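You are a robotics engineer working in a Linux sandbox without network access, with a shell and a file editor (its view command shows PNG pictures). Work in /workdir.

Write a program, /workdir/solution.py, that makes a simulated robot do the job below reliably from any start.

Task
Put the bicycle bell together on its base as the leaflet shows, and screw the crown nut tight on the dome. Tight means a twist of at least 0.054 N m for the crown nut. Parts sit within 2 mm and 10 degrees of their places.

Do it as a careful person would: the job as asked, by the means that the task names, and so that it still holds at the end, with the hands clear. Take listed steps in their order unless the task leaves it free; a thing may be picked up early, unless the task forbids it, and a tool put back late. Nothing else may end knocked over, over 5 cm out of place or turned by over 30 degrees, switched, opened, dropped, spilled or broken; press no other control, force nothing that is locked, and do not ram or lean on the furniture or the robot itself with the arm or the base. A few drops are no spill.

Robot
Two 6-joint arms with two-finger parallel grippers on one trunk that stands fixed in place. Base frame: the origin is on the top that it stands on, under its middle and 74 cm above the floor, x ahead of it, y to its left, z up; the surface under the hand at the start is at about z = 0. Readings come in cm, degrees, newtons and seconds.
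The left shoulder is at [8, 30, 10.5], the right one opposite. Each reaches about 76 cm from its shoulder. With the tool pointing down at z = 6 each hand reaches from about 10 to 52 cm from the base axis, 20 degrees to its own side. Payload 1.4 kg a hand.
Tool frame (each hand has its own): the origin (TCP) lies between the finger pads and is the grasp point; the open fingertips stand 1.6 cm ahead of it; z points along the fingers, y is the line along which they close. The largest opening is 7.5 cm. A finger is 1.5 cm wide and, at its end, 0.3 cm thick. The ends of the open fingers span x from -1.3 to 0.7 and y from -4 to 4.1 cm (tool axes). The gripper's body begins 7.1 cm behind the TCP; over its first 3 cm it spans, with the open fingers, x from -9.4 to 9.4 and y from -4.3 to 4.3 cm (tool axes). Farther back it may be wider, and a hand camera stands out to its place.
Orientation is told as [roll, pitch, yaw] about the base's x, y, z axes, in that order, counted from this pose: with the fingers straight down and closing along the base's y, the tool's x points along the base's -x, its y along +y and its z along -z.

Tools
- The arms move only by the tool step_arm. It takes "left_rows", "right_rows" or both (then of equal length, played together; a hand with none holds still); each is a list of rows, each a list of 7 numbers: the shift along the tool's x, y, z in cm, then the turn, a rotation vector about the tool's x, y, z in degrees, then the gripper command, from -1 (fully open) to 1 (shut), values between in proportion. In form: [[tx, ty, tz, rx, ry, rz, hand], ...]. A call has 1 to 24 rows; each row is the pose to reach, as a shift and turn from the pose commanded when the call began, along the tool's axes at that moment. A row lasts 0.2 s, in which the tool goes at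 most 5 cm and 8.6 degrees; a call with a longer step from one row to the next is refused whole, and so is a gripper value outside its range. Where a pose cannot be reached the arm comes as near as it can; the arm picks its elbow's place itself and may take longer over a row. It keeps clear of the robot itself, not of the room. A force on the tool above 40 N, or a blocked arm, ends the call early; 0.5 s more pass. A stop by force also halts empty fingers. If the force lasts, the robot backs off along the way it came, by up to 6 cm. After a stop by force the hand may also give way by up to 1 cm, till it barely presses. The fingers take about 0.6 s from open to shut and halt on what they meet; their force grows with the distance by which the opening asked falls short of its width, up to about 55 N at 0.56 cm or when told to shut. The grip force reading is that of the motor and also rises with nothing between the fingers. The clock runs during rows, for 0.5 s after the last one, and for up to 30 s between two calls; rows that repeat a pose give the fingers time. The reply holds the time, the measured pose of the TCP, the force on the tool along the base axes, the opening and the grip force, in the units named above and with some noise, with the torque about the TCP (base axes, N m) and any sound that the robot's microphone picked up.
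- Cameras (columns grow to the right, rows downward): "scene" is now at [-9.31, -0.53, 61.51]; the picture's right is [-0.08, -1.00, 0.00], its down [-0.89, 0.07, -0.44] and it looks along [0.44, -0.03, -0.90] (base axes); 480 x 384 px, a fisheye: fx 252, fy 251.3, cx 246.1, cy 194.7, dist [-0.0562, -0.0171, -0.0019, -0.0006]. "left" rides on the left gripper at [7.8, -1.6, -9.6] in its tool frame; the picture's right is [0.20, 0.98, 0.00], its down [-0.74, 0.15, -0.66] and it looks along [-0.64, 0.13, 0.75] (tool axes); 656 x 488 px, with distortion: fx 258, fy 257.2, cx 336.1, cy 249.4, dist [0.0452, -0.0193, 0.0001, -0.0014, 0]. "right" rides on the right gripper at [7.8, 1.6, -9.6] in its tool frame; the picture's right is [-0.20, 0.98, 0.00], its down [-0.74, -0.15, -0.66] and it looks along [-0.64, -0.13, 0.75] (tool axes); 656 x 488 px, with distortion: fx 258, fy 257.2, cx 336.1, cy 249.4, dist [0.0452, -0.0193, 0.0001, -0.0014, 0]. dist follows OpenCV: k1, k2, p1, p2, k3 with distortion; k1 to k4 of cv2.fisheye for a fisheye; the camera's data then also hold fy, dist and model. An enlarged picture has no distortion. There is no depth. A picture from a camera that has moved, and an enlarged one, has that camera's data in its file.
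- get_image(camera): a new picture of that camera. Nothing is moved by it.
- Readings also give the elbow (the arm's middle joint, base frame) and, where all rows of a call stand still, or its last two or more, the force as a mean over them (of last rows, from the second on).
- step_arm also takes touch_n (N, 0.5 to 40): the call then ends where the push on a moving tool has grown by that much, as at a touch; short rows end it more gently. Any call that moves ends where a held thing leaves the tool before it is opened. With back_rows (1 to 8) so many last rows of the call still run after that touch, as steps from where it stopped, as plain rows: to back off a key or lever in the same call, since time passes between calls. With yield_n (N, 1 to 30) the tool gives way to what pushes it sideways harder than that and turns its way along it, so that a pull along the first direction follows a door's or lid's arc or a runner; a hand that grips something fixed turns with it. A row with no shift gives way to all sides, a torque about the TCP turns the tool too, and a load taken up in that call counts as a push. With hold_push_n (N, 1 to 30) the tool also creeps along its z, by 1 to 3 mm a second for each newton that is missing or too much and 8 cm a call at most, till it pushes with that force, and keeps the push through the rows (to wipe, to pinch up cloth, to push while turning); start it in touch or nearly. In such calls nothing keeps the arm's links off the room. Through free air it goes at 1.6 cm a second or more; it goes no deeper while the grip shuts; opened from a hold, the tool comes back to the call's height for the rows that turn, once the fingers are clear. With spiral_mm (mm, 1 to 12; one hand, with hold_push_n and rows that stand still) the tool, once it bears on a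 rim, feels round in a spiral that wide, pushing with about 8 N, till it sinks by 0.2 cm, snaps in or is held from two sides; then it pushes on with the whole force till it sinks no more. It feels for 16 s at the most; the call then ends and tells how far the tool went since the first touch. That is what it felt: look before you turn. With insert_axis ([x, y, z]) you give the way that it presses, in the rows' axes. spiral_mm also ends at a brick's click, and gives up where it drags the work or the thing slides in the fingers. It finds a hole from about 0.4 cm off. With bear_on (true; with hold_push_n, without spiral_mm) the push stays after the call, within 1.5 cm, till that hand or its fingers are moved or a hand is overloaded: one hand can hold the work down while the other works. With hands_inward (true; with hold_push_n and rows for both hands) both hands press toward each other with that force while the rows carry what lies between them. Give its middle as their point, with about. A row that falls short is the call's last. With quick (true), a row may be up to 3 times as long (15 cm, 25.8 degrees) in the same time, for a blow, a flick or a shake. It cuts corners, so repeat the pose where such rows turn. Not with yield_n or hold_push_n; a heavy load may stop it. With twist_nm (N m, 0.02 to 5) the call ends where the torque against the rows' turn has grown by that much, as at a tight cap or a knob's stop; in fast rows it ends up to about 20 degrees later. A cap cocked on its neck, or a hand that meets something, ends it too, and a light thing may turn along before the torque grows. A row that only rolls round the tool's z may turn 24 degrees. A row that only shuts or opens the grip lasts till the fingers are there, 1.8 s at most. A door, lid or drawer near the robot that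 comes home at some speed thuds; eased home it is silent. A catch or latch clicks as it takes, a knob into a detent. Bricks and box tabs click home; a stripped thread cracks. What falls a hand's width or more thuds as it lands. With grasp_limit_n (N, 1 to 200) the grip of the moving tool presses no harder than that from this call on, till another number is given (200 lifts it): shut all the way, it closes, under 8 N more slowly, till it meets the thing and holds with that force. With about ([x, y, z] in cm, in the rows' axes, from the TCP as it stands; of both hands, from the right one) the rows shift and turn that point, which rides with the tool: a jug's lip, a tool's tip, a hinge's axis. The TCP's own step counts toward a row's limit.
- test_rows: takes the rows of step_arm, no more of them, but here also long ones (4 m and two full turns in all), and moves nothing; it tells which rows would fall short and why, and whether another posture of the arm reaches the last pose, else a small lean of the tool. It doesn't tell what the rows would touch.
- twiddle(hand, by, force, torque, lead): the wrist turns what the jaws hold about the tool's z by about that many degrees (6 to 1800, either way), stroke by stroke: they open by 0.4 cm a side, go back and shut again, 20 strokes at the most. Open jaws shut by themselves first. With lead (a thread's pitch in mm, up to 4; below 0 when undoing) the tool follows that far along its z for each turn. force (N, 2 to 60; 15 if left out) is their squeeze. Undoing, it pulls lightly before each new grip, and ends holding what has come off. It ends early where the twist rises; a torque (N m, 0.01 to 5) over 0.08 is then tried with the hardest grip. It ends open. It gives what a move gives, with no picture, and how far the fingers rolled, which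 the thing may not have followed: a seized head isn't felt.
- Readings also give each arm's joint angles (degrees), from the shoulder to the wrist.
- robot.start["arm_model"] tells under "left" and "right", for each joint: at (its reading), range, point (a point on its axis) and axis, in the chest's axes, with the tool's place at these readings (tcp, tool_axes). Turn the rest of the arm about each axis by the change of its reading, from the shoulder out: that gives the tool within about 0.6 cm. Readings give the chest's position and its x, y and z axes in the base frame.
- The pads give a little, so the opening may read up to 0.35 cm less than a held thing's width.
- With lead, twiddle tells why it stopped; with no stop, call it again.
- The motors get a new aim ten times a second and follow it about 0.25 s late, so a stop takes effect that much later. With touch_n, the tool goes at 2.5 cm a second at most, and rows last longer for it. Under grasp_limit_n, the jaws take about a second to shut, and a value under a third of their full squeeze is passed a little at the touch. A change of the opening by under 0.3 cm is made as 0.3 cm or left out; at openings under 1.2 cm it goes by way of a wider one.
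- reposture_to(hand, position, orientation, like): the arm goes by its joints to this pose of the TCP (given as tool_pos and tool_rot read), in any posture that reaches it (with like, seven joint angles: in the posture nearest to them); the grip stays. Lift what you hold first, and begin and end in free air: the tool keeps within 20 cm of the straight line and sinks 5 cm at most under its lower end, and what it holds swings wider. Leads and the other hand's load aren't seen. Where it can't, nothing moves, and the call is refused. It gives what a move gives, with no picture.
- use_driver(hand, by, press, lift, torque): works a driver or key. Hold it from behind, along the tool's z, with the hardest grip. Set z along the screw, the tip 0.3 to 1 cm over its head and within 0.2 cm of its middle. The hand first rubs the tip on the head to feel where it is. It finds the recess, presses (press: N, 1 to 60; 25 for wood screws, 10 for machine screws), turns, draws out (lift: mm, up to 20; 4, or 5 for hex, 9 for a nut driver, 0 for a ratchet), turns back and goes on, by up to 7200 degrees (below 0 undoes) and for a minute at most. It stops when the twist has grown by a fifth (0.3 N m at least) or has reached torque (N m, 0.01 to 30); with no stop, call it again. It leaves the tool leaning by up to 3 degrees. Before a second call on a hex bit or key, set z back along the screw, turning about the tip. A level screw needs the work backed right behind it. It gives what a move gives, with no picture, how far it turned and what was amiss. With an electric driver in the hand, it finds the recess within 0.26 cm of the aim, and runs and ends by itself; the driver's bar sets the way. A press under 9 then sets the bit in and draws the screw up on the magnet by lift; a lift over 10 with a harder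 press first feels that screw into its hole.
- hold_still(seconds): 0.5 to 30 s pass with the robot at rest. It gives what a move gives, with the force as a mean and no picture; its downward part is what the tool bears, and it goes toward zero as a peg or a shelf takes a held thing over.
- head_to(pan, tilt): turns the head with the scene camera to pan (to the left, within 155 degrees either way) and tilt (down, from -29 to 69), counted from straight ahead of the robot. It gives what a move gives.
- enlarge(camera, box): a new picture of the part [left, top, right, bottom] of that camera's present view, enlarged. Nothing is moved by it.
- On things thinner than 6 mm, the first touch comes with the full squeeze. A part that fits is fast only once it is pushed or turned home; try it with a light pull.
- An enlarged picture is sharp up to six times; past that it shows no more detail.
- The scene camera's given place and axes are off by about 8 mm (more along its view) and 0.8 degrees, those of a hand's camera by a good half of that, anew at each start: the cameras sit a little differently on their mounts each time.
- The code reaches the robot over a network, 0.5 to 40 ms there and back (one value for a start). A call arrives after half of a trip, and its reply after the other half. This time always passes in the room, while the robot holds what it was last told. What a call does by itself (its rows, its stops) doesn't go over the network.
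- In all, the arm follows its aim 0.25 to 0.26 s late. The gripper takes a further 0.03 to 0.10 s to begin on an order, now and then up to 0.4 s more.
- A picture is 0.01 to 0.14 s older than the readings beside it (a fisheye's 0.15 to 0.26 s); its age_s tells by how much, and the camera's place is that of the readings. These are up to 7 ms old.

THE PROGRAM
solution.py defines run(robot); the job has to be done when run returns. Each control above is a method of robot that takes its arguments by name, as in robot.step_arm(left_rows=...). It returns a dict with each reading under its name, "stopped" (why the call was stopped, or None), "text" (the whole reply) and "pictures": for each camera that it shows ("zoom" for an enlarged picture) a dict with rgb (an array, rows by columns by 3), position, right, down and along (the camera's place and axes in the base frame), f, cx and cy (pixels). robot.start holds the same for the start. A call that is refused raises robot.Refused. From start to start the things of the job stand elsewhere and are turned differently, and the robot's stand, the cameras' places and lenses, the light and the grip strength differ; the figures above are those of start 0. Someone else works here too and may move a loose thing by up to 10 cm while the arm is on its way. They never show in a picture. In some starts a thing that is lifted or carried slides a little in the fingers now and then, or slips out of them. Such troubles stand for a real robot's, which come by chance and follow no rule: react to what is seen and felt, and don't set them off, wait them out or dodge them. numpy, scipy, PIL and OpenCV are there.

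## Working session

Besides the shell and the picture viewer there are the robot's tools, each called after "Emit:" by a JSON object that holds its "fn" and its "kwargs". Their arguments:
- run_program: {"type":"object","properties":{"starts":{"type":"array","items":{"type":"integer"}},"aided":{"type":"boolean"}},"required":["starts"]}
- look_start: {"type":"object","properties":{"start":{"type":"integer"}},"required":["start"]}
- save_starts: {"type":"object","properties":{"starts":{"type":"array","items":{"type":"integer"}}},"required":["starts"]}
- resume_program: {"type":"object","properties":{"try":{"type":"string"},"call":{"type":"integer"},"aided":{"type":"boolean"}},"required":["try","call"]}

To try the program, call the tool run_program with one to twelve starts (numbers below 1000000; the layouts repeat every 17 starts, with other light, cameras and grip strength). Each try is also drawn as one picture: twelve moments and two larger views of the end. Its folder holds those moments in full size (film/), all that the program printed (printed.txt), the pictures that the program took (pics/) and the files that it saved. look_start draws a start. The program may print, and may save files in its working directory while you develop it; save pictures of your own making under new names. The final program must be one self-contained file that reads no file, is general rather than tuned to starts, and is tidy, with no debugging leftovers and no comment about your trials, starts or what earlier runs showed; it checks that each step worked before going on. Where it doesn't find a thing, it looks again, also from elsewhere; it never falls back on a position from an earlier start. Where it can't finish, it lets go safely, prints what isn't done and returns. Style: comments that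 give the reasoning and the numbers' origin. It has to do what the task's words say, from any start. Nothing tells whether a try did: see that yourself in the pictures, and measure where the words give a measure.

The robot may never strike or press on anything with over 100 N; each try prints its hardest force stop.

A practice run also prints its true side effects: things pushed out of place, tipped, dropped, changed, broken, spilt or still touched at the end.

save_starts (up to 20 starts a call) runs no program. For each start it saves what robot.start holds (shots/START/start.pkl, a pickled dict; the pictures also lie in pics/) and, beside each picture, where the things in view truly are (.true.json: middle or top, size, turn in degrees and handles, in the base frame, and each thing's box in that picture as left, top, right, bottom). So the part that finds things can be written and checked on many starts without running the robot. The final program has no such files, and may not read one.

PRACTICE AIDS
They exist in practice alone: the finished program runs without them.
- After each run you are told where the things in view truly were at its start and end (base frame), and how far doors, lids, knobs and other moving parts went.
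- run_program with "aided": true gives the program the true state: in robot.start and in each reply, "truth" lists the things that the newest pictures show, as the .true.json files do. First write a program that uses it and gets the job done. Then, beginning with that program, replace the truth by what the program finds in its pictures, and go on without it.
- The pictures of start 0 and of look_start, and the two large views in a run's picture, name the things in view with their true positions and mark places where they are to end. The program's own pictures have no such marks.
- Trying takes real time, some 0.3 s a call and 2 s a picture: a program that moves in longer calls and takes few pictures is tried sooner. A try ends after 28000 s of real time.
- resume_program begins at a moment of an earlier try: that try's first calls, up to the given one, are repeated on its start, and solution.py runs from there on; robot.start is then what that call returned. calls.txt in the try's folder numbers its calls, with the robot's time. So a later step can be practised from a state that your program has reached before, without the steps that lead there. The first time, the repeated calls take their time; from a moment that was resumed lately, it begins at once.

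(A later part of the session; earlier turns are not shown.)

View /workdir/v.png

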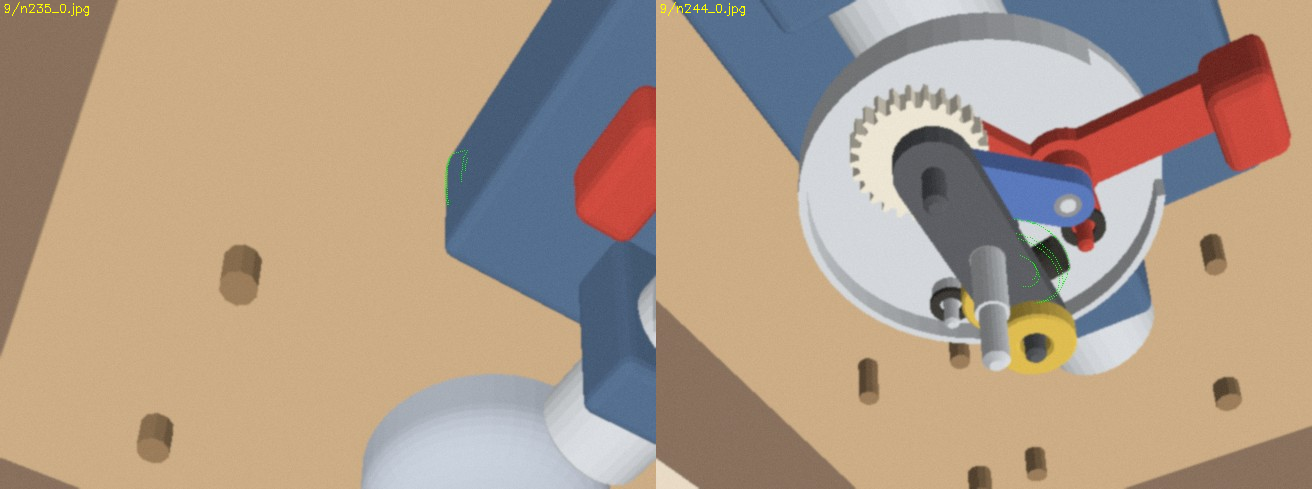

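```bash
cd /workdir && cat src/35_find.py
```

```text
# ----------------------------------------------------------------------------------------------
# Finding a part in a picture: colour says where to look, edges say what lies there and how.
# ----------------------------------------------------------------------------------------------

FOUND = 0.45  # in close-ups, a part that is there scores 0.65 and more, and other things below 0.3


def colour_cast(picture, board):
    """What light and camera add to the colours, judged by the board's."""
    grid = np.array(list(product(np.linspace(-1, 1, 21), repeat=2))) * BOARD_HALF
    pixels = picture.pixels(apply(board, at_height(grid, BOARD_TOP)))
    tones = np.log(picture.read(pixels) + 8.0)
    casts = tones[:, ::2] - tones[:, 1:2] - WOOD
    casts = casts[picture.inside(pixels) & (norm(casts, axis=1) < 0.17)]
    return np.median(casts, 0) if len(casts) > 20 else np.zeros(2)


def tinted(picture, colour, girth):
    """The picture shrunk until `girth` cm make 8 pixels, as 1 where it has that colour; and how far it was shrunk."""
    middle = picture.ground(np.array([picture.width, picture.height]) / 2, 1.0)
    shrink = max(1.0, girth * picture.f[0] / apply(inv(picture.camera), middle)[2] / 8)
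    tones = np.log(cv2.resize(picture.rgb, None, fx=1 / shrink, fy=1 / shrink, interpolation=cv2.INTER_AREA) + 8.0)
    # A median follows the step between table and board, and passes over what is as small as the thing sought.
    light = tones.mean(2) - cv2.medianBlur(np.uint8(40 * tones.mean(2)), 19) / 40
    tints = np.dstack([tones[..., ::2] - tones[..., 1:2] - picture.cast, light])
    return ((tints > colour[0]) & (tints < colour[1])).all(2).astype(np.float32), shrink


def silhouette(picture, solid):
    corners = apply(inv(picture.camera), solid.triangles)
    facing = (np.cross(corners[:, 1], corners[:, 2]) * corners[:, 0]).sum(1) < 0
    corners = picture.project(corners[facing & (corners[..., 2].min(1) > 1)])
    corners = corners[(corners.max(1) > 0).all(1) & (corners.min(1) < (picture.width, picture.height)).all(1)]
    mask = np.zeros(picture.rgb.shape[:2], np.float32)
    for triangle in corners.astype(np.int32):
        cv2.fillConvexPoly(mask, triangle, 1)
    return cv2.dilate(mask, np.ones((7, 7), np.uint8))


def patches(picture, colour, girth, screens=None):
    """Where patches of that colour and about that many cm across stand out: (clearness, pixel), the clearest first."""
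    mask, shrink = tinted(picture, colour, girth)
    if screens is not None:
        mask *= 1 - cv2.resize(silhouette(picture, screens), mask.shape[::-1], interpolation=cv2.INTER_AREA)
    near, far = (cv2.GaussianBlur(mask, (0, 0), blur, borderType=cv2.BORDER_REPLICATE) for blur in (2.5, 6.0))
    score = near - 1.3 * far
    rows, columns = np.nonzero((score >= maximum_filter(score, 9)) & (score > 0.04))
    # A patch that goes on further than any part does is likely a line, such as the shadow of an edge.
    around = np.zeros((29, 29), np.uint8)
    score -= 0.4 * cv2.dilate(near, cv2.circle(around, (14, 14), 14, 1))
    return sorted(zip(score[rows, columns], (np.c_[columns, rows] + 0.5) * shrink), key=lambda patch: -patch[0])


def judge(picture, part, fit, screens):
    """Scores a fit by the edges that it explains, less those it doesn't, and by the part's colour.

    A part that is there scores 0.6 to 1.5. Parts mostly lie upright, which settles close calls.
    """
    dots = apply(fit.T, part.dots[::3])
    pixels = picture.pixels(dots)
    pixels = pixels[picture.inside(pixels) & in_sight(picture.camera, dots, screens)]
    mask, shrink = tinted(picture, part.colour, part.girth)
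    colour = picture.read((pixels + 0.5) / shrink - 0.5, mask).mean() if len(pixels) else 0.0
    # Asked for that many points, visible_edges gives one every 2 pixels.
    length = 2 * len(visible_edges(picture, part.solid, fit.T, screens, 10000)[0])
    length *= apply(inv(picture.camera), dots[0])[2] / picture.f[0] / part.size
    # Edges shorter than twice the part's size, as of a part that is mostly hidden, are borne out by chance too often.
    evidence = np.sqrt(length) * min(1.0, length / 2)
    fit.score = (fit.support - (0.35 if tilt_of(fit.T) < 30 else 0.4)) * evidence * min(1.0, 0.1 + 2.5 * colour)
    return fit


def identify(picture, part, point, radius, screens):
    """How the part may lie, if it rests within `radius` of a point on the floor. The likeliest fit comes first."""
    fits = []
    for rest in part.rests:
        fits += search([picture], part.solid, shifted(part.lying(rest), point), flat(radius), (0.6, 0.6, 0.6, 5, 5, 10),
                       screens, tries=2 if fits else 4, rough=True)
    return sorted((judge(picture, part, fit, screens) for fit in fits), key=lambda fit: -fit.score)


def tumbled(picture, part, point, radius, screens):
    """The same for a part that may be turned any way at all, as after a fall: its patch of colour says which to try."""
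    mask, shrink = tinted(picture, part.colour, 0.7 * part.girth)
    eye, height, spots = picture.camera[:3, 3], point[2] + part.size / 4, np.argwhere(mask)[:, ::-1]
    spots = picture.ground((spots + 0.5) * shrink, height)
    middles = (picture.ground(pixel, height) for _, pixel in patches(picture, part.colour, part.girth, screens))
    middle = next((middle for middle in middles if norm((middle - point)[:2]) < radius + part.size / 2), None)
    if middle is None:
        return []
    for _ in range(3):
        middle = np.r_[spots[norm(spots - middle, axis=1) < 0.7 * part.size], [middle]].mean(0)
    spins = pose(middle, turn_between(UP, eye - middle)) @ np.array([level(0, 0, 0, yaw) for yaw in range(0, 360, 10)])
    poses, overlaps = [], []
    for side in part.sides:
        T = pose(turn=turn_between(side, UP))
        shadow = thinned(apply(T, part.dots) * (1, 1, 0), part.girth / 10)
        poses += list(spins @ shifted(T, -np.r_[shadow.mean(0)[:2], apply(T, part.middle)[2]]))
        pixels = picture.pixels((shadow - shadow.mean(0)) @ spins[:, :3, :3].swapaxes(1, 2) + middle)
        overlaps += list((picture.read((pixels + 0.5) / shrink - 0.5, mask) - 0.35).sum(1))
    ranked, fits, doubt = np.array(poses)[np.argsort(overlaps)[::-1]], [], (0.6, 0.6, 0.6, 10, 10, 10)
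    # Shadows add to a dark part's patch, so poses that overlap it less well have their chance, too.
    for guesses in (ranked[:12], ranked[12:50], ranked[50:200]):
        for fit in search([picture], part.solid, guesses, flat(0.25 * part.size), doubt, screens, rough=True):
            depths = [shifted(fit.T, unit(eye - middle) * nearer) for nearer in (0, 0.8, -0.8, 1.6, -1.6)]
            fits.append(search([picture], part.solid, depths, flat(0.5), doubt, screens, tries=2)[0])
    return sorted((judge(picture, part, fit, screens) for fit in fits), key=lambda fit: -fit.score)


def lean_of(part, T):
    """The turn, in the room's axes, that would lay the part on the nearest of its resting faces."""
    ups = np.concatenate([part.spins[:, :3, :3] @ rest for rest in part.rests]) @ T[:3, :3].T
    return turn_between(ups[ups[:, 2].argmax()], UP)


def ribs_show(picture, T):
    """From 0.2 to 1, how plainly the spring's turns show. A shadow along an edge has its shape and colour, but no ribs."""
    facing = bearing(apply(inv(T), picture.camera[:3, 3])[1:] - (0, COIL_RADIUS))
    lines = [[(x * COIL_PITCH, *across) for x in np.arange(-4, 4, 1 / 6)]
             for across in circle(COIL_RADIUS, (0, COIL_RADIUS), 3, (facing - 30, facing + 30))]
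    power = np.abs(np.fft.rfft(picture.read(picture.pixels(apply(T, lines))).mean(-1))) ** 2
    note("ribs", power[:, 7:10].sum() / (power[:, 3:].sum() + 1e-6))
    # Eight turns were sampled. Mere grain has up to 1/4 of its power near their frequency; ribs have over 1/2.
    return np.clip(4 * power[:, 7:10].sum() / (power[:, 3:].sum() + 1e-6) - 1, 0.2, 1)


def holes_show(picture, part, T, screens):
    """From 0.4 to 1.6, how well the holes are where pose T has them. Little else tells gear and nut from upside down."""
    fit = refine([picture], part.solid.markings(), T, (0.01,) * 6, screens, reaches=(3,))
    return 0.4 + 1.2 * fit.support if fit.count else 1.0


def polish(picture, part, fit, screens, room):
    """Finds out, in a close-up, whether the part lies flat or leans on something, such as the board's edge."""
    middle, eye = apply(fit.T, part.middle), picture.camera[:3, 3]
    flat_down = swung(fit.T, middle, lean_of(part, fit.T))
    depths = [shifted(flat_down, unit(eye - middle) * nearer) for nearer in (0, 0.7, -0.7)]
    best = search([picture], part.solid, depths, flat(0.5), (0.6, 0.6, 0.6, 0.1, 0.1, 8), screens, tries=3)[0]
    leanings = room.leanings(part, room.grounded(part, flat_down, eye))
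    if best.support < 0.7 or len(leanings) > 1:
        turns = np.concatenate([circle(8 * k, n=6 * k) for k in (1, 2, 3, 4)])
        guesses = [swung(T, apply(T, part.middle), (*turn, yaw))
                   for T, turn, yaw in product(depths[:2], turns, (0,) if part.round else (-7, 0, 7))]

        def merit(fit):
            # Three more degrees of freedom gain about 0.03 by chance. A lean that nothing known explains counts less.
            odd = norm(leanings + lean_of(part, fit.T), axis=1).min()
            return fit.merit - min(0.03 + 0.004 * odd, 0.1) * (fit is not best)
        leaning = search([picture], part.solid, guesses, flat(0.7), (0.6, 0.6, 0.6, 10, 10, 10), screens, tries=15)
        best = max([best, fit, *leaning], key=merit)
    judge(picture, part, best, screens)
    best.score *= ribs_show(picture, best.T) if part.colour is BLACK else holes_show(picture, part, best.T, screens)
    return best


def mark_rim(picture, board):
    """Notes where the board's rim runs in the picture. It would bear out any straight edge, so those along it don't count."""
    picture.rim, rim = None, np.zeros_like(picture.rgb)
    T = refine([picture], RIM, board, (0.2, 0.2, 0.05, 0.1, 0.1, 0.3), reaches=(20, 8)).T
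    _, _, points, across = visible_edges(picture, RIM, T, count=10000)
    for pixel, normal in zip(picture.pixels(apply(T, points)).round().astype(int), across):
        cv2.circle(rim, pixel.tolist(), 5, normal.tolist(), -1)
    picture.rim = rim


def scrutinise(picture, part, point, radius, screens, room):
    """The likeliest fit of the part in a close-up, within `radius` of a point on the floor."""
    mark_rim(picture, room.board)
    fits = identify(picture, part, point, radius, screens)
    fits = [polish(picture, part, fit, screens, room) for fit in fits[:4] if fit.score > fits[0].score - 0.5]
    if max(fit.score for fit in fits) < 0.7:
        fits += [polish(picture, part, fit, screens, room) for fit in tumbled(picture, part, point, radius, screens)[:2]
                 if fit.score > 0.2]
    best = max(fits, key=lambda fit: fit.score)
    if part.round and not part.two_faced and best.score > 0.2:
        # Upside down it has nearly the same outline.
        over = polish(picture, part, Fit(turned(best.T, part.middle, (180, 0, 0))), screens, room)
        other, best = sorted((best, over), key=lambda fit: fit.score)
        if tilt_of(best.T) > 45 and other.score > 0.8 * best.score:
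            best.score = min(best.score, FOUND + 0.05)  # which asks for a look from another side
    return best
```

```bash
cd /workdir && (OMP_NUM_THREADS=1 timeout 570 python3 dev/fake.py 13 "{'seed':3,'slips':{3:[-1]}}" > /tmp/f13.txt 2>&1 &) ; OMP_NUM_THREADS=1 timeout 570 python3 dev/fake.py 9 "{'seed':2,'slips':{7:[1]}}" > /tmp/f9.txt 2>&1; tail -15 /tmp/f13.txt; tail -15 /tmp/f9.txt
```

```text
SIM released lever spring from 0.5 tilt 0 -> 11
SIM slip bell dome [19.12 11.69  2.38] 165.00000000000003
At the bell dome: the right hand stopped short (slipped).
SIM released bell dome from 0.1 tilt 165 -> 165
SIM released bell dome from 9.3 tilt 40 -> 0
The crown nut is tight: the wrist felt 0.13 N m.
The bell is put together.
9 seated [0, 1, 2, 3, 4, 5, 6, 7, 8] calls 717 time 260 touch [(('left', 'floor', 15), -0.36)]
```

```bash
cd /workdir && cat src/40_arm.py src/55_plan.py
```

```text
# ----------------------------------------------------------------------------------------------
# The arms: their kinematics, what their readings get wrong, and their moves.
# ----------------------------------------------------------------------------------------------

class Trouble(Exception):
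    """A step didn't work out."""


class NoWay(Trouble):
    """A hand can't get somewhere, and hasn't tried."""


class Stuck(Trouble):
    """A part can't be taken as it lies."""


class Lost(Trouble):
    """A part is nowhere to be seen."""


class Chain:
    """An arm's joints as robot.start gives them. Its methods work on many poses at once."""

    def __init__(self, start, side):
        model, chest = start["arm_model"][side], pose(start["chest position"], np.transpose(start["chest axes"]))
        self.used = used = norm(model["axis"], axis=1) > 0.5
        self.rest, self.limits = np.array(model["at"])[used], np.array(model["range"])[used]
        self.points = apply(chest, np.array(model["point"])[used])
        self.axes = unit(np.array(model["axis"])[used] @ chest[:3, :3].T)
        self.tool = chest @ pose(model["tcp"], Rotation.from_matrix(np.transpose(model["tool_axes"])).as_matrix())
        self.crosses = np.cross(np.eye(3), self.axes[:, None])

    def forward(self, angles):
        """The tool's poses, and a point on each joint's axis and that axis."""
        turns = np.radians(np.atleast_2d(angles) - self.rest)[..., None, None]
        spins = np.eye(3) + np.sin(turns) * self.crosses + (1 - np.cos(turns)) * (self.crosses @ self.crosses)
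        T, points, axes = np.tile(np.eye(4), (len(turns), 1, 1)), [], []
        for spin, point, axis in zip(spins.swapaxes(0, 1), self.points, self.axes):
            points.append(T[:, :3, :3] @ point + T[:, :3, 3])
            axes.append(T[:, :3, :3] @ axis)
            T[:, :3, :3] = T[:, :3, :3] @ spin
            T[:, :3, 3] = points[-1] - T[:, :3, :3] @ point
        return T @ self.tool, np.stack(points, 1), np.stack(axes, 1)

    def guess(self, poses):
        """The first and the last joint are nearly upright, so they follow the bearing and the yaw."""
        angles = np.tile(self.rest, (len(poses), 1))
        swing = np.degrees(np.arctan2(*(poses[:, :2, 3] - self.points[0, :2]).T[::-1]))
        angles[:, 0] += swing * np.sign(self.axes[0, 2])
        angles[:, -1] += wrap(yaw_of(poses @ inv(self.tool)) - swing) * np.sign(self.axes[-1, 2])
        return angles

    def inverse(self, poses, near=None):
        """Joint angles in the posture of the start, by Newton's method; NaN where there are none."""
        poses = np.reshape(poses, (-1, 4, 4))
        angles, busy = self.guess(poses) if near is None else near.copy(), np.arange(len(poses))
        for _ in range(25):
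            T, points, axes = self.forward(angles[busy])
            turn = Rotation.from_matrix(poses[busy, :3, :3] @ T[:, :3, :3].swapaxes(1, 2)).as_rotvec()
            miss = np.c_[poses[busy, :3, 3] - T[:, :3, 3], 10 * turn]
            J = np.concatenate([np.cross(axes, T[:, None, :3, 3] - points), 10 * axes], 2)
            step = np.linalg.solve(J @ J.swapaxes(1, 2) + 1e-3 * np.eye(6), J @ miss[..., None])[..., 0]
            angles[busy] += np.degrees(step * 0.4 / np.maximum(np.abs(step).max(1, keepdims=True), 0.4))
            busy = busy[norm(miss, axis=1) > 1e-2]
            if not len(busy):
                break
        angles[busy] = np.nan
        return self.rest + wrap(angles - self.rest)

    def leeway(self, angles):
        """The degrees that the tightest joint has left."""
        return np.nan_to_num(np.minimum(angles - self.limits[:, 0], self.limits[:, 1] - angles).min(-1), nan=-99)


class Arm:
    """One arm. Poses given to it and told by it are true ones, unless they are called readings or aims.

    The readings' errors are learnt by a Kalman filter from every sight of the bell's base. Its state
    holds an offset for each joint, a shift and turn of the whole arm, one of the hand, and the play
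    of the joints, which is forgotten as the arm moves. With their spreads as below, that tells the
    hand's place to about 0.5 mm and 0.15 degrees.
    """

    SPREAD = np.array([0.5, 0.5, 0.7, 3.0, 1.5, 2.0, 2.0, 1.5, 0.3, 0.8, 0.6, 2.0,
                       0.1, 0.1, 0.2, 0.4, 0.4, 0.4, 0.06, 0.06, 0.04, 0.15, 0.15, 0.15])
    PLAY = slice(18, 24)

    def __init__(self, robot, side):
        self.robot, self.side, self.chain = robot, side, Chain(robot.start, side)
        self.state, self.covariance = np.zeros(24), np.diag(self.SPREAD ** 2)
        self.lens, self.cast = robot.start["pictures"][side], np.zeros(2)
        self.outward = np.sign(self.chain.points[0, 1])
        self.angles, self.trail = None, []  # the trail holds the postures by which the arm has left its home
        self.read(robot.start)
        self.aim, self.opening = self.reading, 7.5
        self.mount = inv(self.reading) @ camera_pose(self.lens)

    def read(self, reply):
        turn = Rotation.from_euler("xyz", reply[self.side + "_tool_rot"], degrees=True).as_matrix()
        self.reading = pose(reply[self.side + "_tool_pos"], turn @ FINGERS_DOWN)
        self.width, self.force = reply[self.side + "_gripper_width"], np.array(reply[self.side + "_ft_force"])
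        self.twist = -self.reading[:3, 2] @ reply[self.side + "_ft_torque"]
        # The pose is told more finely than the joints' angles are.
        coarse = np.array([reply[self.side + "_joint angles"]], float)[:, self.chain.used]
        before, self.angles = self.angles, self.chain.inverse(self.reading, coarse)[0]
        if before is not None:
            kept = np.ones(24)
            kept[self.PLAY] = np.exp(-norm(self.angles - before) / 8.0)
            self.state *= kept
            self.covariance = self.covariance * np.outer(kept, kept) + np.diag(self.SPREAD ** 2 * (1 - kept ** 2))

    def ends(self, state):
        """The errors of the whole arm and of the hand, as poses."""
        shoulder = self.chain.points[0]
        return (pose(shoulder + state[6:9] + state[18:21], state[9:12]) @ pose(-shoulder),
                pose(state[12:15], state[15:18] + state[21:24]))

    def poses_at(self, angles, state=None):
        state = self.state if state is None else state
        whole, hand = self.ends(state)
        return whole @ self.chain.forward(angles + state[:6])[0] @ hand

    def angles_for(self, poses):
        whole, hand = self.ends(self.state)
        return self.chain.inverse(inv(whole) @ np.array(poses) @ inv(hand)) - self.state[:6]

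    def leeway(self, angles):
        """The degrees that the tightest joint has left: its motor, and its link, which is known 1 degree less well."""
        leeway = self.chain.leeway(angles)
        k = np.nonzero(leeway > 0)[0]
        if len(k):
            links = self.chain.inverse(self.poses_at(angles[k]), angles[k])
            leeway[k] = np.minimum(leeway[k], self.chain.leeway(links) - 1.0)
        return leeway

    @property
    def tool(self):
        return self.poses_at(self.angles)[0]

    @property
    def roll_left(self):
        """The degrees that the wrist can still roll on about the tool's z."""
        sense = np.sign(self.chain.axes[-1] @ self.chain.tool[:3, 2])
        return (sense * (self.chain.limits[-1] - self.angles[-1])).max()

    def solid(self, angles=None):
        """The hand and, roughly, the links."""
        angles = self.angles if angles is None else angles
        joints = self.chain.forward(angles)[1][0]
        solid = (fingers(self.width) + block(*BODY[0]) + block(*BODY[1])).at(self.poses_at(angles)[0])
        for start, end in zip(joints[:4], joints[1:5]):
            solid += tube(start, end, ARM_RADIUS)
        return solid.mute()

    def doubt(self, shift, yaw):
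        """Allows for the base, which poses are counted from, to have moved on the table by about that much."""
        self.covariance[[6, 7, 11], [6, 7, 11]] += np.square([shift, shift, yaw])

    def learn(self, T, fit):
        """Takes in that a thing whose pose is T seemed to be at fit.T."""
        seen = inv(self.tool) @ fit.T
        for _ in range(2):
            def miss(state):
                return offset(T, self.poses_at(self.angles, state)[0] @ seen)
            H = np.stack([miss(self.state + step) - miss(self.state) for step in np.eye(24) * 0.01], 1) / 0.01
            gain = self.covariance @ H.T @ inv(H @ self.covariance @ H.T + 2 * fit.covariance)
            self.state = self.state - gain @ miss(self.state)
            self.covariance = self.covariance - gain @ H @ self.covariance

    def look(self, point, span):
        picture = enlarged(self.robot, self.side, self.lens, self.tool @ self.mount, self.cast, point, span)
        if picture is None:
            raise Trouble(f"{np.round(point)} is out of the {self.side} camera's view")
        return picture

    def wide_view(self):
        data = self.robot.enlarge(camera=self.side, box=[0, 0, *self.lens["rgb"].shape[1::-1]])["pictures"]["zoom"]
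        return Picture(data, self.tool @ self.mount, self.cast)

    def aim_for(self, T):
        aim = self.chain.forward(self.angles_for(T))[0][0]
        if np.isnan(aim).any():
            raise NoWay(f"the {self.side} hand can't reach {np.round(T[:3, 3], 1)}")
        return aim

    def send(self, control, aims, **options):
        """Hands aims to one of the robot's controls, as rows."""
        grip, rows, turn = float(np.clip(1 - self.opening / 3.75, -1, 1)), [], np.zeros(3)
        for aim in aims:
            way = offset(self.aim, aim)
            # Past 180 degrees the turn has to go on growing, or the robot takes it the other way round.
            turn = min(way[3:], way[3:] - 360 * unit(way[3:]), key=lambda option: norm(option - turn))
            rows.append([*map(float, way[:3]), *map(float, turn), grip])
        try:
            return control(**{self.side + "_rows": rows}, **options)
        except self.robot.Refused as refusal:
            raise Trouble(f"a move was refused: {refusal}") from None

    def shortfall(self, aims):
        """The robot's own word on why the arm wouldn't get through the aims; empty if it would."""
        text = self.send(self.robot.test_rows, aims[::-(len(aims) // 24 + 1)][::-1])["text"]
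        note("oracle", text)
        return text if "fall short" in text else ""

    def play(self, aims, opening=None, exact=True, **options):
        """Sends the motors through the aims, one a row. Unless `exact`, the robot may trim those that it can't reach."""
        self.opening = self.opening if opening is None else opening
        for first in range(0, len(aims), 24):
            reply = self.send(self.robot.step_arm, aims[first:first + 24], **options)
            self.read(reply)
            self.aim = aims[first:first + 24][-1]
            if reply["stopped"] or exact and "out of reach" in reply["text"]:
                note("stopped", reply["text"])
                self.aim = self.reading
                raise Trouble(f"the {self.side} hand stopped short ({reply['stopped'] or 'out of reach'})")

    def path(self, corners, pace=3.0):
        """Aims that lead straight, in joint angles, from corner to corner, by about `pace` cm a row at the most."""
        aims, here = [], self.chain.inverse(self.aim, self.angles[None])[0]
        for corner in corners:
            fine = self.chain.forward(np.linspace(here, corner, 9))[0]
            steps = np.array([offset(a, b) for a, b in zip(fine, fine[1:])])
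            # A row may go 5 cm and 8.6 degrees; 2 degrees count as 1 cm.
            rows = int(8 * max(norm(steps[:, :3], axis=1).max(), norm(steps[:, 3:], axis=1).max() / 2) / pace) + 1
            aims += list(self.chain.forward(np.linspace(here, corner, rows + 1)[1:])[0])
            here = corner
        return aims + aims[-1:]

    def swing(self, aims):
        """A move through free air, where the hand comes to rest within 0.2 cm and 0.8 degrees of its aim.

        If it is a little further off, the robot has trimmed the aim; if it is much further, it has met something.
        """
        self.play(aims, exact=False)
        lag = offset(self.reading, self.aim)
        note("lag", lag)
        if norm(lag[:3]) > 2.0:
            self.aim = self.reading
            raise Trouble(f"the {self.side} hand was held up on its way")
        self.aim = self.reading @ pose(np.clip(lag[:3], -0.2, 0.2), np.clip(lag[3:], -0.8, 0.8))

    def glide(self, aim, pace=2.0):
        """A short move to an aim, straight in the room."""
        way = offset(self.aim, aim)
        rows = int(max(norm(way[:3]), norm(way[3:]) / 2) / pace) + 1
        self.play([self.aim @ pose(way[:3] * k / rows, way[3:] * k / rows) for k in range(1, rows + 1)] + [aim])

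    def nudge(self, shift, turn=(0, 0, 0), pivot=None, pace=2.0):
        """Moves the hand by so much, along and about the room's axes.

        The hand's lag behind its aim is kept, as friction needs it, but no more of it than makes about
        6 N: the arm gives 1 mm for 2 N downward and for 0.7 N sideways.
        """
        tool, lag = self.tool, self.aim[:3, 3] - self.reading[:3, 3]
        goal = shifted(swung(tool, tool[:3, 3] if pivot is None else pivot, turn), shift)
        aim = self.aim_for(goal) @ inv(self.reading) @ self.aim
        self.glide(shifted(aim, np.clip(lag, (-0.6, -0.6, -0.3), (0.6, 0.6, 1.5)) - lag), pace)

    def settle(self, T, point, tolerance=0.03, pace=2.0):
        """Moves until the tool's `point` is where pose T has it; friction leaves each move about 1 mm off."""
        for attempt in range(6):
            here = apply(self.tool, point)
            miss, turn = apply(T, point) - here, rotvec(T[:3, :3] @ self.tool[:3, :3].T)
            if norm(miss) < tolerance and norm(turn) < 0.6:
                break
            self.nudge(miss * (1.0 if attempt == 0 else 0.7), turn * (norm(turn) > 0.4), here, pace)

    @property
    def pressing(self):
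        """Whether something holds the hand above its aim; friction alone does so by up to about 0.2 cm."""
        return self.reading[2, 3] - self.aim[2, 3] > 0.22 and self.force[2] > 2.5

    def ease(self):
        """Takes the load off fingertips that bear on something. Else one of them sticks, and shutting moves the hand."""
        if self.pressing:
            self.glide(shifted(self.reading, 0.14 * UP))

    def open_to(self, opening):
        self.play([self.aim] * 3, min(opening, 7.5))

    def grasp(self, force):
        """Shuts the fingers, and waits until they have come to rest."""
        for _ in range(4):
            before = self.width
            self.play([self.aim] * 3, 0.0, grasp_limit_n=force)
            if abs(self.width - before) < 0.1:
                break


# ----------------------------------------------------------------------------------------------
# Choosing a hand, a grip and a way.
# ----------------------------------------------------------------------------------------------

MOST_LEAN = 43.0  # beyond that, the gripper's body comes lower than its fingertips


class Hold:
    """A way to hold a part: `held` is its pose in the tool's axes, `start` and `goal` are its poses before and after.

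    `play` is how much wider than the part the fingers are as they come down around it, and `aside` is how
    far their middle then lies beside the part's.
    """

    def __init__(self, arm, part, grip, start, goal, merit):
        self.arm, self.part, self.start, self.goal, self.merit = arm, part, start, goal, merit
        self.held, self.width, self.play, self.aside = inv(part.grips[grip]), part.widths[grip], TAKE_PLAY, 0.0

    @property
    def tool(self):
        """The tool's pose for taking the part."""
        return self.start @ inv(self.held)

    @property
    def place(self):
        return self.arm.tool @ self.held

    @property
    def firm(self):
        """Whether the opening is that of the part; the pads give by about 0.1 cm."""
        return abs(self.arm.width + 0.1 - self.width) < 0.32

    def found_at(self, T):
        """Takes in a new sight of the part: the hand follows its place and heading, but not the less certain lean."""
        spot = apply(inv(self.held), TIP * UP)
        before, now = apply(self.start, spot), apply(T, spot)
        tool = shifted(swung(self.tool, before, rotvec(T @ inv(self.start)) * UP), now - before)
        self.start, self.held = T, inv(tool) @ T


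def rate_tools(room, arm, part, tools, widths, play, lift, most_lean=MOST_LEAN, slack=0.0):
    """How good each pose of the tool is for taking or leaving the part; -inf where it can't be had.

    The hand has to reach that pose and one `lift` above it. With `slack`, the fingers may brush things.
    """
    merits, lean = np.full(len(tools), -np.inf), angle_between(tools[:, :3, 2], -UP)
    k = np.nonzero(lean < most_lean)[0]
    k = k[room.headroom(tools[k], widths[k] + play) > 0.03 - slack]
    if not len(k):
        return merits
    angles = arm.angles_for(tools[k])
    leeway = np.minimum(arm.leeway(angles), arm.leeway(arm.angles_for(shifted(tools[k], UP * lift))))
    k, angles, leeway = (values[leeway > 1.5] for values in (k, angles, leeway))
    if not len(k):
        return merits
    # The fingertips may come close to what lies below them, but should keep off what lies beside them.
    low, beside, above = (room.gaps(shifted(tools[k], UP * h), widths[k], widths[k] + play, part.name)
                          for h in (0, 0.25, 1.2))
    low, beside = np.minimum(low, room.headroom(tools[k], widths[k] + play)), np.minimum(beside, above)
    merit = 4.0 * (np.minimum(beside, 0.25) + np.minimum(low, 0)) + 1.5 * np.minimum(low, 0.2)
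    merit += 0.04 * np.minimum(leeway, 12) - 0.015 * lean[k]
    # The wrist should have room left to roll either way.
    merit -= 0.01 * np.maximum(np.abs(angles[:, -1] - arm.chain.limits[-1].mean()) - 70, 0)
    # The hand's own camera should see its fingertips.
    sightlines = np.linspace(TIP * UP, arm.mount[:3, 3], 14)[3:] @ tools[k, :3, :3].swapaxes(1, 2) + tools[k, None, :3, 3]
    merit -= 1.5 * (cKDTree(room.cloud(part.name)).query(sightlines)[0].min(1) < 0.5)
    free = (np.minimum(low, beside - 0.02) > 0.02 - slack) & (link_gaps(arm, angles, room.cloud()) > 0)
    merits[k] = np.where(free, merit, -np.inf)
    return merits


def rate_grips(room, arm, part, poses, usable, play, lift, slack=0.0):
    """The same for each usable grip of the part, in each of its poses."""
    merits = np.full((len(part.grips), len(poses)), -np.inf)
    tools = (poses[None] @ part.grips[usable, None]).reshape(-1, 4, 4)
    widths = np.repeat(part.widths[usable], len(poses))
    merits[usable] = rate_tools(room, arm, part, tools, widths, play, lift, slack=slack).reshape(-1, len(poses))
    return merits


class Picks:
    """All the ways in which the hands can take a part from where it lies."""

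    def __init__(self, room, arms, part, start, play=TAKE_PLAY, slack=0.0):
        self.room, self.part, self.starts, self.play = room, part, start @ part.spins, play
        usable = np.ones(len(part.grips), bool)
        self.merits = {arm: rate_grips(room, arm, part, self.starts, usable, play, 1.5, slack) for arm in arms}
        self.shunned = {arm: np.zeros(self.merits[arm].shape, bool) for arm in arms}

    def shun(self, arm, tool, for_good=False):
        """Makes the ways within 1.5 cm and 25 degrees of one that has failed count less; the second time, not at all."""
        D = inv(tool) @ self.starts[None] @ self.part.grips[:, None]
        like = (norm(D[..., :3, 3], axis=-1) < 1.5) & (np.einsum("...ii", D) > 2 + 2 * np.cos(np.radians(25)))
        self.merits[arm][like] -= np.where(self.shunned[arm][like] | for_good, np.inf, 1.0)
        self.shunned[arm] |= like

    def best(self, holds):
        """The best of the holds, with as much play as there is room for; or None."""
        hold = max((hold for hold in holds if hold.merit > -np.inf), key=lambda hold: hold.merit, default=None)
        if hold:
            extras, spare = np.linspace(0, (1.4 - self.play) / 2, 7), []
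            for side in (1, -1):
                tools = np.array([shifted(hold.tool, 0.25 * UP) @ pose((0, side * extra / 2, 0)) for extra in extras])
                wide = hold.width + self.play + extras
                gaps = np.minimum(self.room.gaps(tools, hold.width, wide, self.part.name), self.room.headroom(tools, wide))
                spare.append(extras[gaps >= min(gaps[0] - 0.01, 0.25)].max())
            # The fingers come down evenly, but where one is short of room the other keeps its usual play.
            spare = np.minimum(spare, max(min(spare), (TAKE_PLAY - self.play) / 2))
            hold.play, hold.aside = self.play + spare.sum(), (spare[0] - spare[1]) / 2
            hold.held[1, 3] -= hold.aside
        return hold

    def for_goal(self, goal, lift, usable=True):
        """The best way to bring the part to that pose with one grip, or None."""
        part, goals, holds = self.part, goal @ self.part.spins, []
        for arm, taking in self.merits.items():
            putting = rate_grips(self.room, arm, part, goals, (taking.max(1) > -np.inf) & usable, RELEASE_PLAY, lift)
            # With the fingers closing along x, the other hand's camera sees between them from the side.
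            putting += 0.3 * np.abs(part.grips[:, :3, 1] @ goals[:, 0, :3].T)
            merits = taking.max(1) + putting.max(1) - part.flaws
            k = merits.argmax()
            holds.append(Hold(arm, part, k, self.starts[taking[k].argmax()], goals[putting[k].argmax()], merits[k]))
        return self.best(holds)

    def for_turning(self):
        """The best way to take the part so as to lay it down again, upright or nearer to that; or None."""
        holds, lean = [], angle_between(self.part.grips[:, :3, 2], -UP)
        for arm, taking in self.merits.items():
            merits = taking.max(1) - self.part.flaws - 0.01 * lean - 0.1 * np.maximum(lean - MOST_LEAN, 0)
            k = merits.argmax()
            holds.append(Hold(arm, self.part, k, self.starts[taking[k].argmax()], None, merits[k]))
        return self.best(holds)


def free_spots(room, part, arm):
    """Up to four level places with room around them, near the middle of both hands' reach."""
    spots = np.array(list(product(np.arange(16, 40, 2.0), np.arange(-24, 25, 2.0), [0.0])))
    # Within some 15 cm of either shoulder, the hand would meet its own arm.
    spots = spots[norm(np.abs(spots[:, :2]) - np.abs(arm.chain.points[0, :2]), axis=1) > 17]
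    around = spots[:, None] + at_height(circle(part.size / 2 + 1.5, n=8), 0)
    floors = room.floor(around)
    spots[:, 2] = floors[:, 0]
    things = room.cloud(part.name)
    free = cKDTree(things[things[:, 2] < 12, :2]).query(spots[:, :2])[0] - part.size / 2
    merits = np.where((np.ptp(floors, axis=1) == 0) & (free > 1.5), np.minimum(free, 5), -np.inf)
    # The gripper's body, which passes at about the base's height, needs 12 cm around the post to turn freely.
    merits += 0.5 * np.minimum(norm((spots - room.bell[:3, 3])[:, :2], axis=1), 12) - 0.2 * norm(spots[:, :2] - (28, 0), axis=1)
    chosen = []
    while len(chosen) < 4 and merits.max() > -np.inf:
        chosen.append(spots[merits.argmax()])
        merits[norm(spots - chosen[-1], axis=1) < 7] = -np.inf
    return chosen


def put_downs(room, hold):
    """Poses of the tool for laying a held part down, as upright as the hand can turn it. The best one comes first."""
    arm, part, tool = hold.arm, hold.part, inv(hold.held)
    # Over the last 25 degrees a part falls upright by itself. If more are left, the hand leans further,
    # which lets the part drop by up to 4 cm; it then tips onto another face. The dome has no face on its
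    # side, and rights itself only from under 67 degrees, so for it the hand lies nearly level.
    lean = angle_between(tool[:3, 2], -UP)
    has_side = any(abs(rest[2]) < 0.5 for rest in part.rests)
    most = 37.0 if lean < 37 + 25 else 55.0 if has_side else 90.0
    tool = pose(turn=unit(turn_between(tool[:3, 2], -UP)) * max(lean - most, 0)) @ tool
    dots = apply(tool @ hold.held, part.dots)
    low = min(dots[:, 2].min(), hand_corners(tool[None], hold.width + RELEASE_PLAY)[..., 2].min())
    tool = shifted(tool, -np.r_[dots.mean(0)[:2], low - 0.15])
    tools = np.array([level(*spot, yaw) @ tool for spot in free_spots(room, part, arm) for yaw in range(0, 360, 20)])
    merits = np.concatenate([rate_tools(room, arm, part, batch, np.full(18, hold.width), RELEASE_PLAY, 1.5, most + 1)
                             for batch in tools.reshape(-1, 18, 4, 4)] or [[]])
    return [tools[k] for k in np.argsort(-merits, kind="stable") if merits[k] > -np.inf]


def drags(room, arms, part, T):
    """Ways to draw a part to where it has more room, with shut fingers pressed on it: (hand, pose of the tool, shift)."""
    dots, things = apply(T, part.dots), room.cloud(part.name)
    things = things[np.abs(things[:, 2] - dots[:, 2].min() - 4.15) < 4]
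    shifts = at_height(np.concatenate([circle(radius, n=16) for radius in (1, 2, 3)]), 0)
    paths = thinned(dots, 0.2) + shifts[:, None, None] * np.linspace(0, 1, 7)[:, None, None]
    # On its way the part must not run into anything, nor up a step.
    gaps, steps = cKDTree(things).query(paths)[0].min(-1), (room.bearer(paths) - paths[..., 2]).max(-1)
    free = (gaps.min(1) > min(gaps[0, 0], 0.25) - 0.05) & (steps.max(1) < max(steps[0, 0], 0) + 0.1)
    merits = np.minimum(cKDTree(things[:, :2]).query(paths[:, -1, :, :2])[0].min(-1), 2.5)
    merits -= 0.1 * norm(dots.mean(0) + shifts - (28, 0, 0), axis=1)
    top = dots[(dots[:, 2] - 0.3 * norm((dots - dots.mean(0))[:, :2], axis=1)).argmax()]
    tools = np.array([hand_pose(top, *angles) @ pose((-0.06, 0, -TIP))
                      for angles in product(range(0, 360, 30), range(-30, 31, 15), range(-30, 31, 15))])
    for shift in shifts[free][np.argsort(-merits[free])][:8]:
        rates = np.array([sum(rate_tools(room, arm, part, shifted(tools, shift * share), np.zeros(len(tools)), 0.0, 1.5)
                              for share in (0, 0.5, 1)) for arm in arms])
        if rates.max() > -np.inf:
            side, k = np.unravel_index(rates.argmax(), rates.shape)
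            yield arms[side], tools[k], shift


def within_reach(arm, T):
    """Joint angles for the pose, leaning the fingers outward about their tips as far as the wrist's limit asks."""
    tip = apply(T, TIP * UP)
    axis = unit(np.cross(tip - arm.chain.points[0], UP))
    angles = arm.angles_for([pose(tip, axis * lean) @ pose(-tip) @ T for lean in np.arange(0, 40, 1.5)])
    good = arm.leeway(angles) > 1.0
    if not good.any():
        raise NoWay(f"the {arm.side} hand can't reach {np.round(tip, 1)}")
    return angles[good.argmax()]


def raised(arm, angles, height):
    """The posture with the shoulder turned up until the TCP is at that height; that never hits the wrist's limit."""
    options = angles - np.outer(np.arange(0, 60, 1.0), np.eye(6)[1])
    high = arm.poses_at(options)[:, 2, 3] >= height
    return options[high.argmax() if high.any() else -1]


def free_ways(room, arm, goal, load=None):
    """Free ways to the goal posture, as corners in joint angles: straight, or over and before the things between."""
    here = arm.angles
    if room.path_gap(arm, [here, goal], load) > 0:
        yield [goal]
    for aside, back, height in product((0, 3), (0, 5, 12), (7, 10, 13, 16, 20)):
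        ends, tops = [], []
        try:
            for T in arm.poses_at([here, goal]):
                # A hand under the cup or the lever has to move aside as it rises.
                T = shifted(T, UP * np.clip(height - T[2, 3], 0, 7) + aside * unit((T - room.bell)[:3, 3] * (1, 1, 0)))
                # The leaflet stands behind everything else, so a way nearer to the robot passes it.
                nearer = (-np.clip(T[0, 3] - 22, 0, back), 0, 0)
                ends.append(within_reach(arm, T))
                tops.append(raised(arm, within_reach(arm, shifted(T, nearer)), height))
        except NoWay:
            continue
        way = [ends[0], *tops, ends[1], goal]
        if room.path_gap(arm, [here] + way, load) > 0:
            yield way
```

```bash
cd /workdir && tail -5 /tmp/f13.txt; grep -n -E "SIM|PLAN|lay down|TROUBLE|DRAG" fk/9/log.txt | tail -30 | cut -c1-200;  grep -n -E "SIM|PLAN|lay down|TROUBLE|DRAG|UNSEAT" fk/13/log.txt | tail -40 | cut -c1-200
```

```text
37:PLAN thumb lever right m3.47 sl0.0 pl1.40 as0.00 [34.55  7.17  1.73] t0 [ 0. -5. 90.] [ 0. -5. 90.] [-2.65  0.03  0.32]
74:SIM seated thumb lever [[0.02, -0.03, -0.11]] call 91
90:PLAN lever spring left m-0.39 sl0.0 pl0.55 as-0.07 [38.86  8.35  0.02] t7 [ 4.  5. 73.] TURN [ 0.88 -0.04  0.11]
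104:lay down lever spring [29.1 17.8  1.9] 0.0
105:SIM released lever spring from 0.5 tilt 0 -> 11
117:PLAN lever spring left m2.54 sl0.0 pl1.40 as0.00 [28.2  18.2   0.02] t11 [ 0. -1.  0.] [-11.   0.   9.] [ 0.   -0.02  0.18]
154:SIM seated lever spring [[0.03, 0.02, -0.11], [0.03, 0.02, -0.1]] call 176
171:PLAN double gear right m3.64 sl0.0 pl1.40 as0.00 [27.06  7.17  1.51] t0 [ 0.  0. -0.] [ 0.  0. 97.] [0.   0.   0.25]
208:SIM seated double gear [[0.01, -0.01, -0.13]] call 226
226:PLAN keeper link right m3.46 sl0.0 pl1.40 as0.00 [27.05  2.17  1.71] t0 [ 0. -0. 90.] [ 0.  0. 49.] [0.   0.   0.04]
263:SIM seated keeper link [[-0.03, -0.03, -0.12], [-0.03, -0.03, -0.12]] call 276
282:PLAN rotor arm right m3.34 sl0.0 pl1.05 as0.00 [20.71 -9.53  0.94] t0 [  0.  -5. 116.] [ 0. -5. 90.] [0.01 0.   1.  ]
331:SIM seated rotor arm [[-0.02, -0.0, -0.23]] call 333
352:PLAN first striker ring right m3.75 sl0.0 pl0.93 as0.00 [ 21.79 -19.79   1.67] t0 [-0. -0. -2.] [ 0.  0. 90.] [ 0.    0.   -0.04]
385:SIM seated second striker ring [[-0.02, -0.0, -0.17]] call 378
407:PLAN second striker ring right m3.78 sl0.0 pl0.82 as0.00 [ 21.8  -14.79   1.66] t0 [ -0.   0. 116.] [ 0.  0. 90.] [ 0.    0.   -0.04]
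440:SIM seated first striker ring [[-0.03, 0.01, -0.18]] call 424
462:PLAN bell dome right m3.82 sl0.0 pl1.40 as0.00 [ 29.19 -17.14   0.93] t0 [ -0.  -0. -42.] [  0.   0. 120.] [0.   0.   0.17]
475:SIM slip bell dome [19.12 11.69  2.38] 165.00000000000003
477:TROUBLE bell dome the right hand stopped short (slipped)
483:PLAN bell dome right m-8.27 sl0.0 pl1.40 as0.00 [19.19 12.38  2.4 ] t165 [ -1. -40.  76.] TURN [-0.31  0.    0.77]
496:lay down bell dome [18.96 11.57  2.92] 165.06370480775402
497:SIM released bell dome from 0.1 tilt 165 -> 165
503:PLAN bell dome left m-8.76 sl0.0 pl1.40 as0.00 [19.17 12.39  2.41] t165 [   6.   36. -115.] TURN [0.29 0.   0.79]
516:lay down bell dome [35.27 19.27 11.15] 40.346756743334254
517:SIM released bell dome from 9.3 tilt 40 -> 0
524:PLAN bell dome left m3.25 sl0.0 pl1.40 as0.00 [36.52 17.91  0.02] t0 [  0. -10. -93.] [ -0. -10. -60.] [0.07 0.   0.18]
571:SIM seated bell dome [[-0.01, 0.02, -0.15]] call 587
582:PLAN crown nut right m3.73 sl0.0 pl1.40 as0.00 [ 36.25 -29.16   0.03] t0 [-0.  0.  3.] [  0.   0. 105.] [0.   0.   0.17]
38:PLAN thumb lever left m3.28 sl0.0 pl1.40 as0.00 [39.6   9.48  1.73] t0 [ 0. -5. -1.] [ 0. -5. -1.] [-2.61  0.    0.12]
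75:SIM seated thumb lever [[-0.03, -0.0, -0.08]] call 97
91:PLAN lever spring left m1.29 sl0.0 pl1.40 as0.00 [31.98 15.25  0.03] t9 [ 2. 10. -1.] [  11.   10. -172.] [-0.02  0.02  0.18]
124:SIM seated lever spring [[-0.0, -0.04, -0.18], [-0.0, -0.04, -0.18]] call 145
141:PLAN double gear left m3.29 sl0.0 pl1.40 as0.00 [32.1   9.59  1.53] t0 [  0. -10. -98.] [  0. -10. -70.] [0.03 0.   0.25]
178:SIM seated double gear [[-0.02, 0.02, -0.25]] call 195
196:PLAN keeper link right m3.24 sl0.0 pl1.40 as0.00 [32.04  4.58  1.71] t0 [-0. -5. 89.] [ 0. -5. 48.] [0.   0.01 0.04]
209:SIM slip keeper link [33.3  -0.8   7.72] 0.0
211:TROUBLE keeper link the right hand stopped short (slipped)
226:PLAN keeper link right m1.86 sl0.04 pl0.37 as-0.10 [33.24 -2.74  7.72] t0 [  0.  -5. 129.] [ 0. -5. 48.] [ 0.1  -0.21  0.04]
240:TROUBLE keeper link the fingers missed the keeper link
241:SIM released lever spring from 6.5 tilt 0 -> 9
254:PLAN keeper link right m0.86 sl0.04 pl0.37 as-0.10 [33.24 -2.74  7.72] t0 [  0.  -5. 129.] [ 0. -5. 48.] [ 0.1  -0.21  0.04]
292:SIM seated keeper link [[-0.04, 0.02, -0.1], [-0.04, 0.02, -0.1]] call 338
300:UNSEATED lever spring
313:PLAN lever spring left m2.13 sl0.0 pl1.40 as0.00 [24.19 -2.51  0.91] t9 [  -2.    0. -172.] [-11.   0.   8.] [ 0.   -0.02  0.18]
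350:SIM seated lever spring [[0.01, 0.01, -0.08], [0.01, 0.0, -0.08]] call 407
369:PLAN rotor arm right m3.17 sl0.0 pl1.40 as0.00 [20.14 -3.46  0.  ] t0 [ -0. -10.   2.] [ -0. -10.  89.] [0.03 0.   1.  ]
418:SIM seated rotor arm [[0.01, 0.02, -0.17]] call 464
439:PLAN first striker ring right m3.51 sl0.0 pl1.05 as0.00 [ 26.6  -12.35   1.67] t0 [ -0.  -5. 103.] [ 0. -5. 89.] [ 0.02  0.   -0.04]
472:SIM seated first striker ring [[-0.03, 0.02, -0.18]] call 512
494:PLAN second striker ring right m3.64 sl0.0 pl0.93 as0.00 [ 26.54 -17.33   1.68] t0 [  0.  -5. 104.] [ 0. -5. 89.] [ 0.02  0.   -0.04]
527:SIM seated second striker ring [[-0.01, 0.0, -0.18]] call 559
549:PLAN bell dome right m3.69 sl0.0 pl1.40 as0.00 [ 32.67 -14.94   0.9 ] t0 [ -0.  -0. -35.] [  0.   0. 119.] [0.   0.   0.17]
596:SIM seated bell dome [[-0.0, 0.02, -0.06]] call 622
607:PLAN crown nut left m-5.72 sl0.0 pl1.40 as0.00 [43.48  6.03  0.72] t92 [ -2. -13.  -0.] TURN [0.37 0.   0.65]
620:lay down crown nut [16.17  0.97  4.16] 50.02280715399202
621:SIM released crown nut from 2.6 tilt 50 -> 91
627:PLAN crown nut right m-0.28 sl0.0 pl1.40 as0.00 [16.08  0.6   0.72] t91 [  2. -41.  80.] TURN [-0.29  0.    0.31]
```

```bash
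cd /workdir && sleep 45; tail -8 /tmp/f13.txt; grep -n -E "SIM|PLAN|lay down|TROUBLE|DRAG|UNSEAT" fk/13/log.txt | tail -8 | cut -c1-200; cat dev/x3.py
```

```text
At the keeper link: the right hand stopped short (slipped).
At the keeper link: the fingers missed the keeper link.
SIM released lever spring from 6.5 tilt 0 -> 9
SIM released crown nut from 2.6 tilt 50 -> 91
SIM released crown nut from 0.7 tilt 13 -> 0
The crown nut is tight: the wrist felt 0.13 N m.
The bell is put together.
13 seated [0, 1, 2, 3, 4, 5, 6, 7, 8] calls 827 time 296 touch [(('left', 'floor', 15), -0.32), (('left', 'floor', 16), -0.33), (('right', 'base', 35), -0.32), (('right', 'keeper link', 35), -0.16), (('right', 'base', 36), -0.26), (('right', 'floor', 86), -0.44)]
596:SIM seated bell dome [[-0.0, 0.02, -0.06]] call 622
607:PLAN crown nut left m-5.72 sl0.0 pl1.40 as0.00 [43.48  6.03  0.72] t92 [ -2. -13.  -0.] TURN [0.37 0.   0.65]
620:lay down crown nut [16.17  0.97  4.16] 50.02280715399202
621:SIM released crown nut from 2.6 tilt 50 -> 91
627:PLAN crown nut right m-0.28 sl0.0 pl1.40 as0.00 [16.08  0.6   0.72] t91 [  2. -41.  80.] TURN [-0.29  0.    0.31]
641:lay down crown nut [15.62  8.14  2.31] 12.956376971554832
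642:SIM released crown nut from 0.7 tilt 13 -> 0
647:PLAN crown nut right m3.55 sl0.0 pl1.40 as0.00 [16.01  8.01  0.03] t0 [0. 0. 5.] [  0.   0. 119.] [0.   0.   0.17]
import pickle,time
np.set_printoptions(precision=2,suppress=True,linewidth=200)
LOGF=open('log.txt','w'); NN=[0]; SIGHTS=open('sights.pkl','wb'); TRAIL=[]
def log(*a): print(*a,file=LOGF,flush=True)
def bgr(pic,gamma=.7): return np.clip((pic.rgb/255)**gamma*255,0,255).astype(np.uint8)[:,:,::-1].copy()
def rpy_of(T): return Rotation.from_matrix(T[:3,:3]@FINGERS_DOWN).as_euler('xyz',degrees=True).round(0)
_read=Arm.read
def _read2(self,reply):
    _read(self,reply); TRAIL.append((self.side,self.angles.copy(),reply.get('time_s',0)))
    if 'sound' in reply['text']: log('SOUND',[l for l in reply['text'].split('\n') if 'sound' in l])
Arm.read=_read2
def note(*w):
    if len(w)>2 and isinstance(w[2],Fit):
        f=w[2]; NN[0]+=1; log(f'#{NN[0]} t{TRAIL[-1][2]:.0f} c{time.process_time():.0f}',w[0],w[1],f'sup {f.support:.2f} n {f.count}',offset(w[3],f.T))
        if len(w)>7:
            a=w[7]; pickle.dump((a.side,a.angles,a.tool,f.T,w[3],f.covariance,f.support,TRAIL[:]),SIGHTS); SIGHTS.flush(); del TRAIL[:-1]
        if len(w)>4 and (w[0]!='base' or f.support<.6) and not (w[0]=='watch' and f.support>.7 and NN[0]%4):
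            for k,pic in enumerate(w[4]):
                im=bgr(pic); P=visible_edges(pic,w[5],f.T,w[6],250)[2]
                for u in np.round(pic.pixels(apply(f.T,P))).astype(int): im[u[1],u[0]]=(0,255,0)
                cv2.imwrite(f'n{NN[0]:03d}_{k}.jpg',im,[1,90])
            pickle.dump(([(p.camera,p.f,p.centre,p.cast) for p in w[4]],w[1],f.T,w[3]),open(f'n{NN[0]:03d}.pkl','wb'))
    elif w[0]=='PLAN':
        h=w[2]; log('PLAN',w[1],h.arm.side,f'm{h.merit:.2f} sl{w[3]} pl{h.play:.2f} as{h.aside:.2f}',h.start[:3,3],f't{tilt_of(h.start):.0f}',rpy_of(h.start@inv(h.held)),'TURN' if h.goal is None else rpy_of(h.goal@inv(h.held)),apply(inv(h.held),(0.06,0,TIP)))
    elif w[0]=='stopped': log('stopped',[l for l in w[1].split('\n') if not l.startswith(('left_','right_','chest','head'))])
    elif w[0]=='oracle':
        if 'fall short' in w[1]: log('oracle',w[1].replace('\n','; ')[:400])
    elif w[0]=='lag':
        if norm(w[1][:3])>.4 or norm(w[1][3:])>1.5: log(*w)
    elif w[0]=='ribs': pass
    else: log(*w)
def truth(robot,name): return ([t for t in robot.start['truth'] if t['name']==name]+[None])[0]
```

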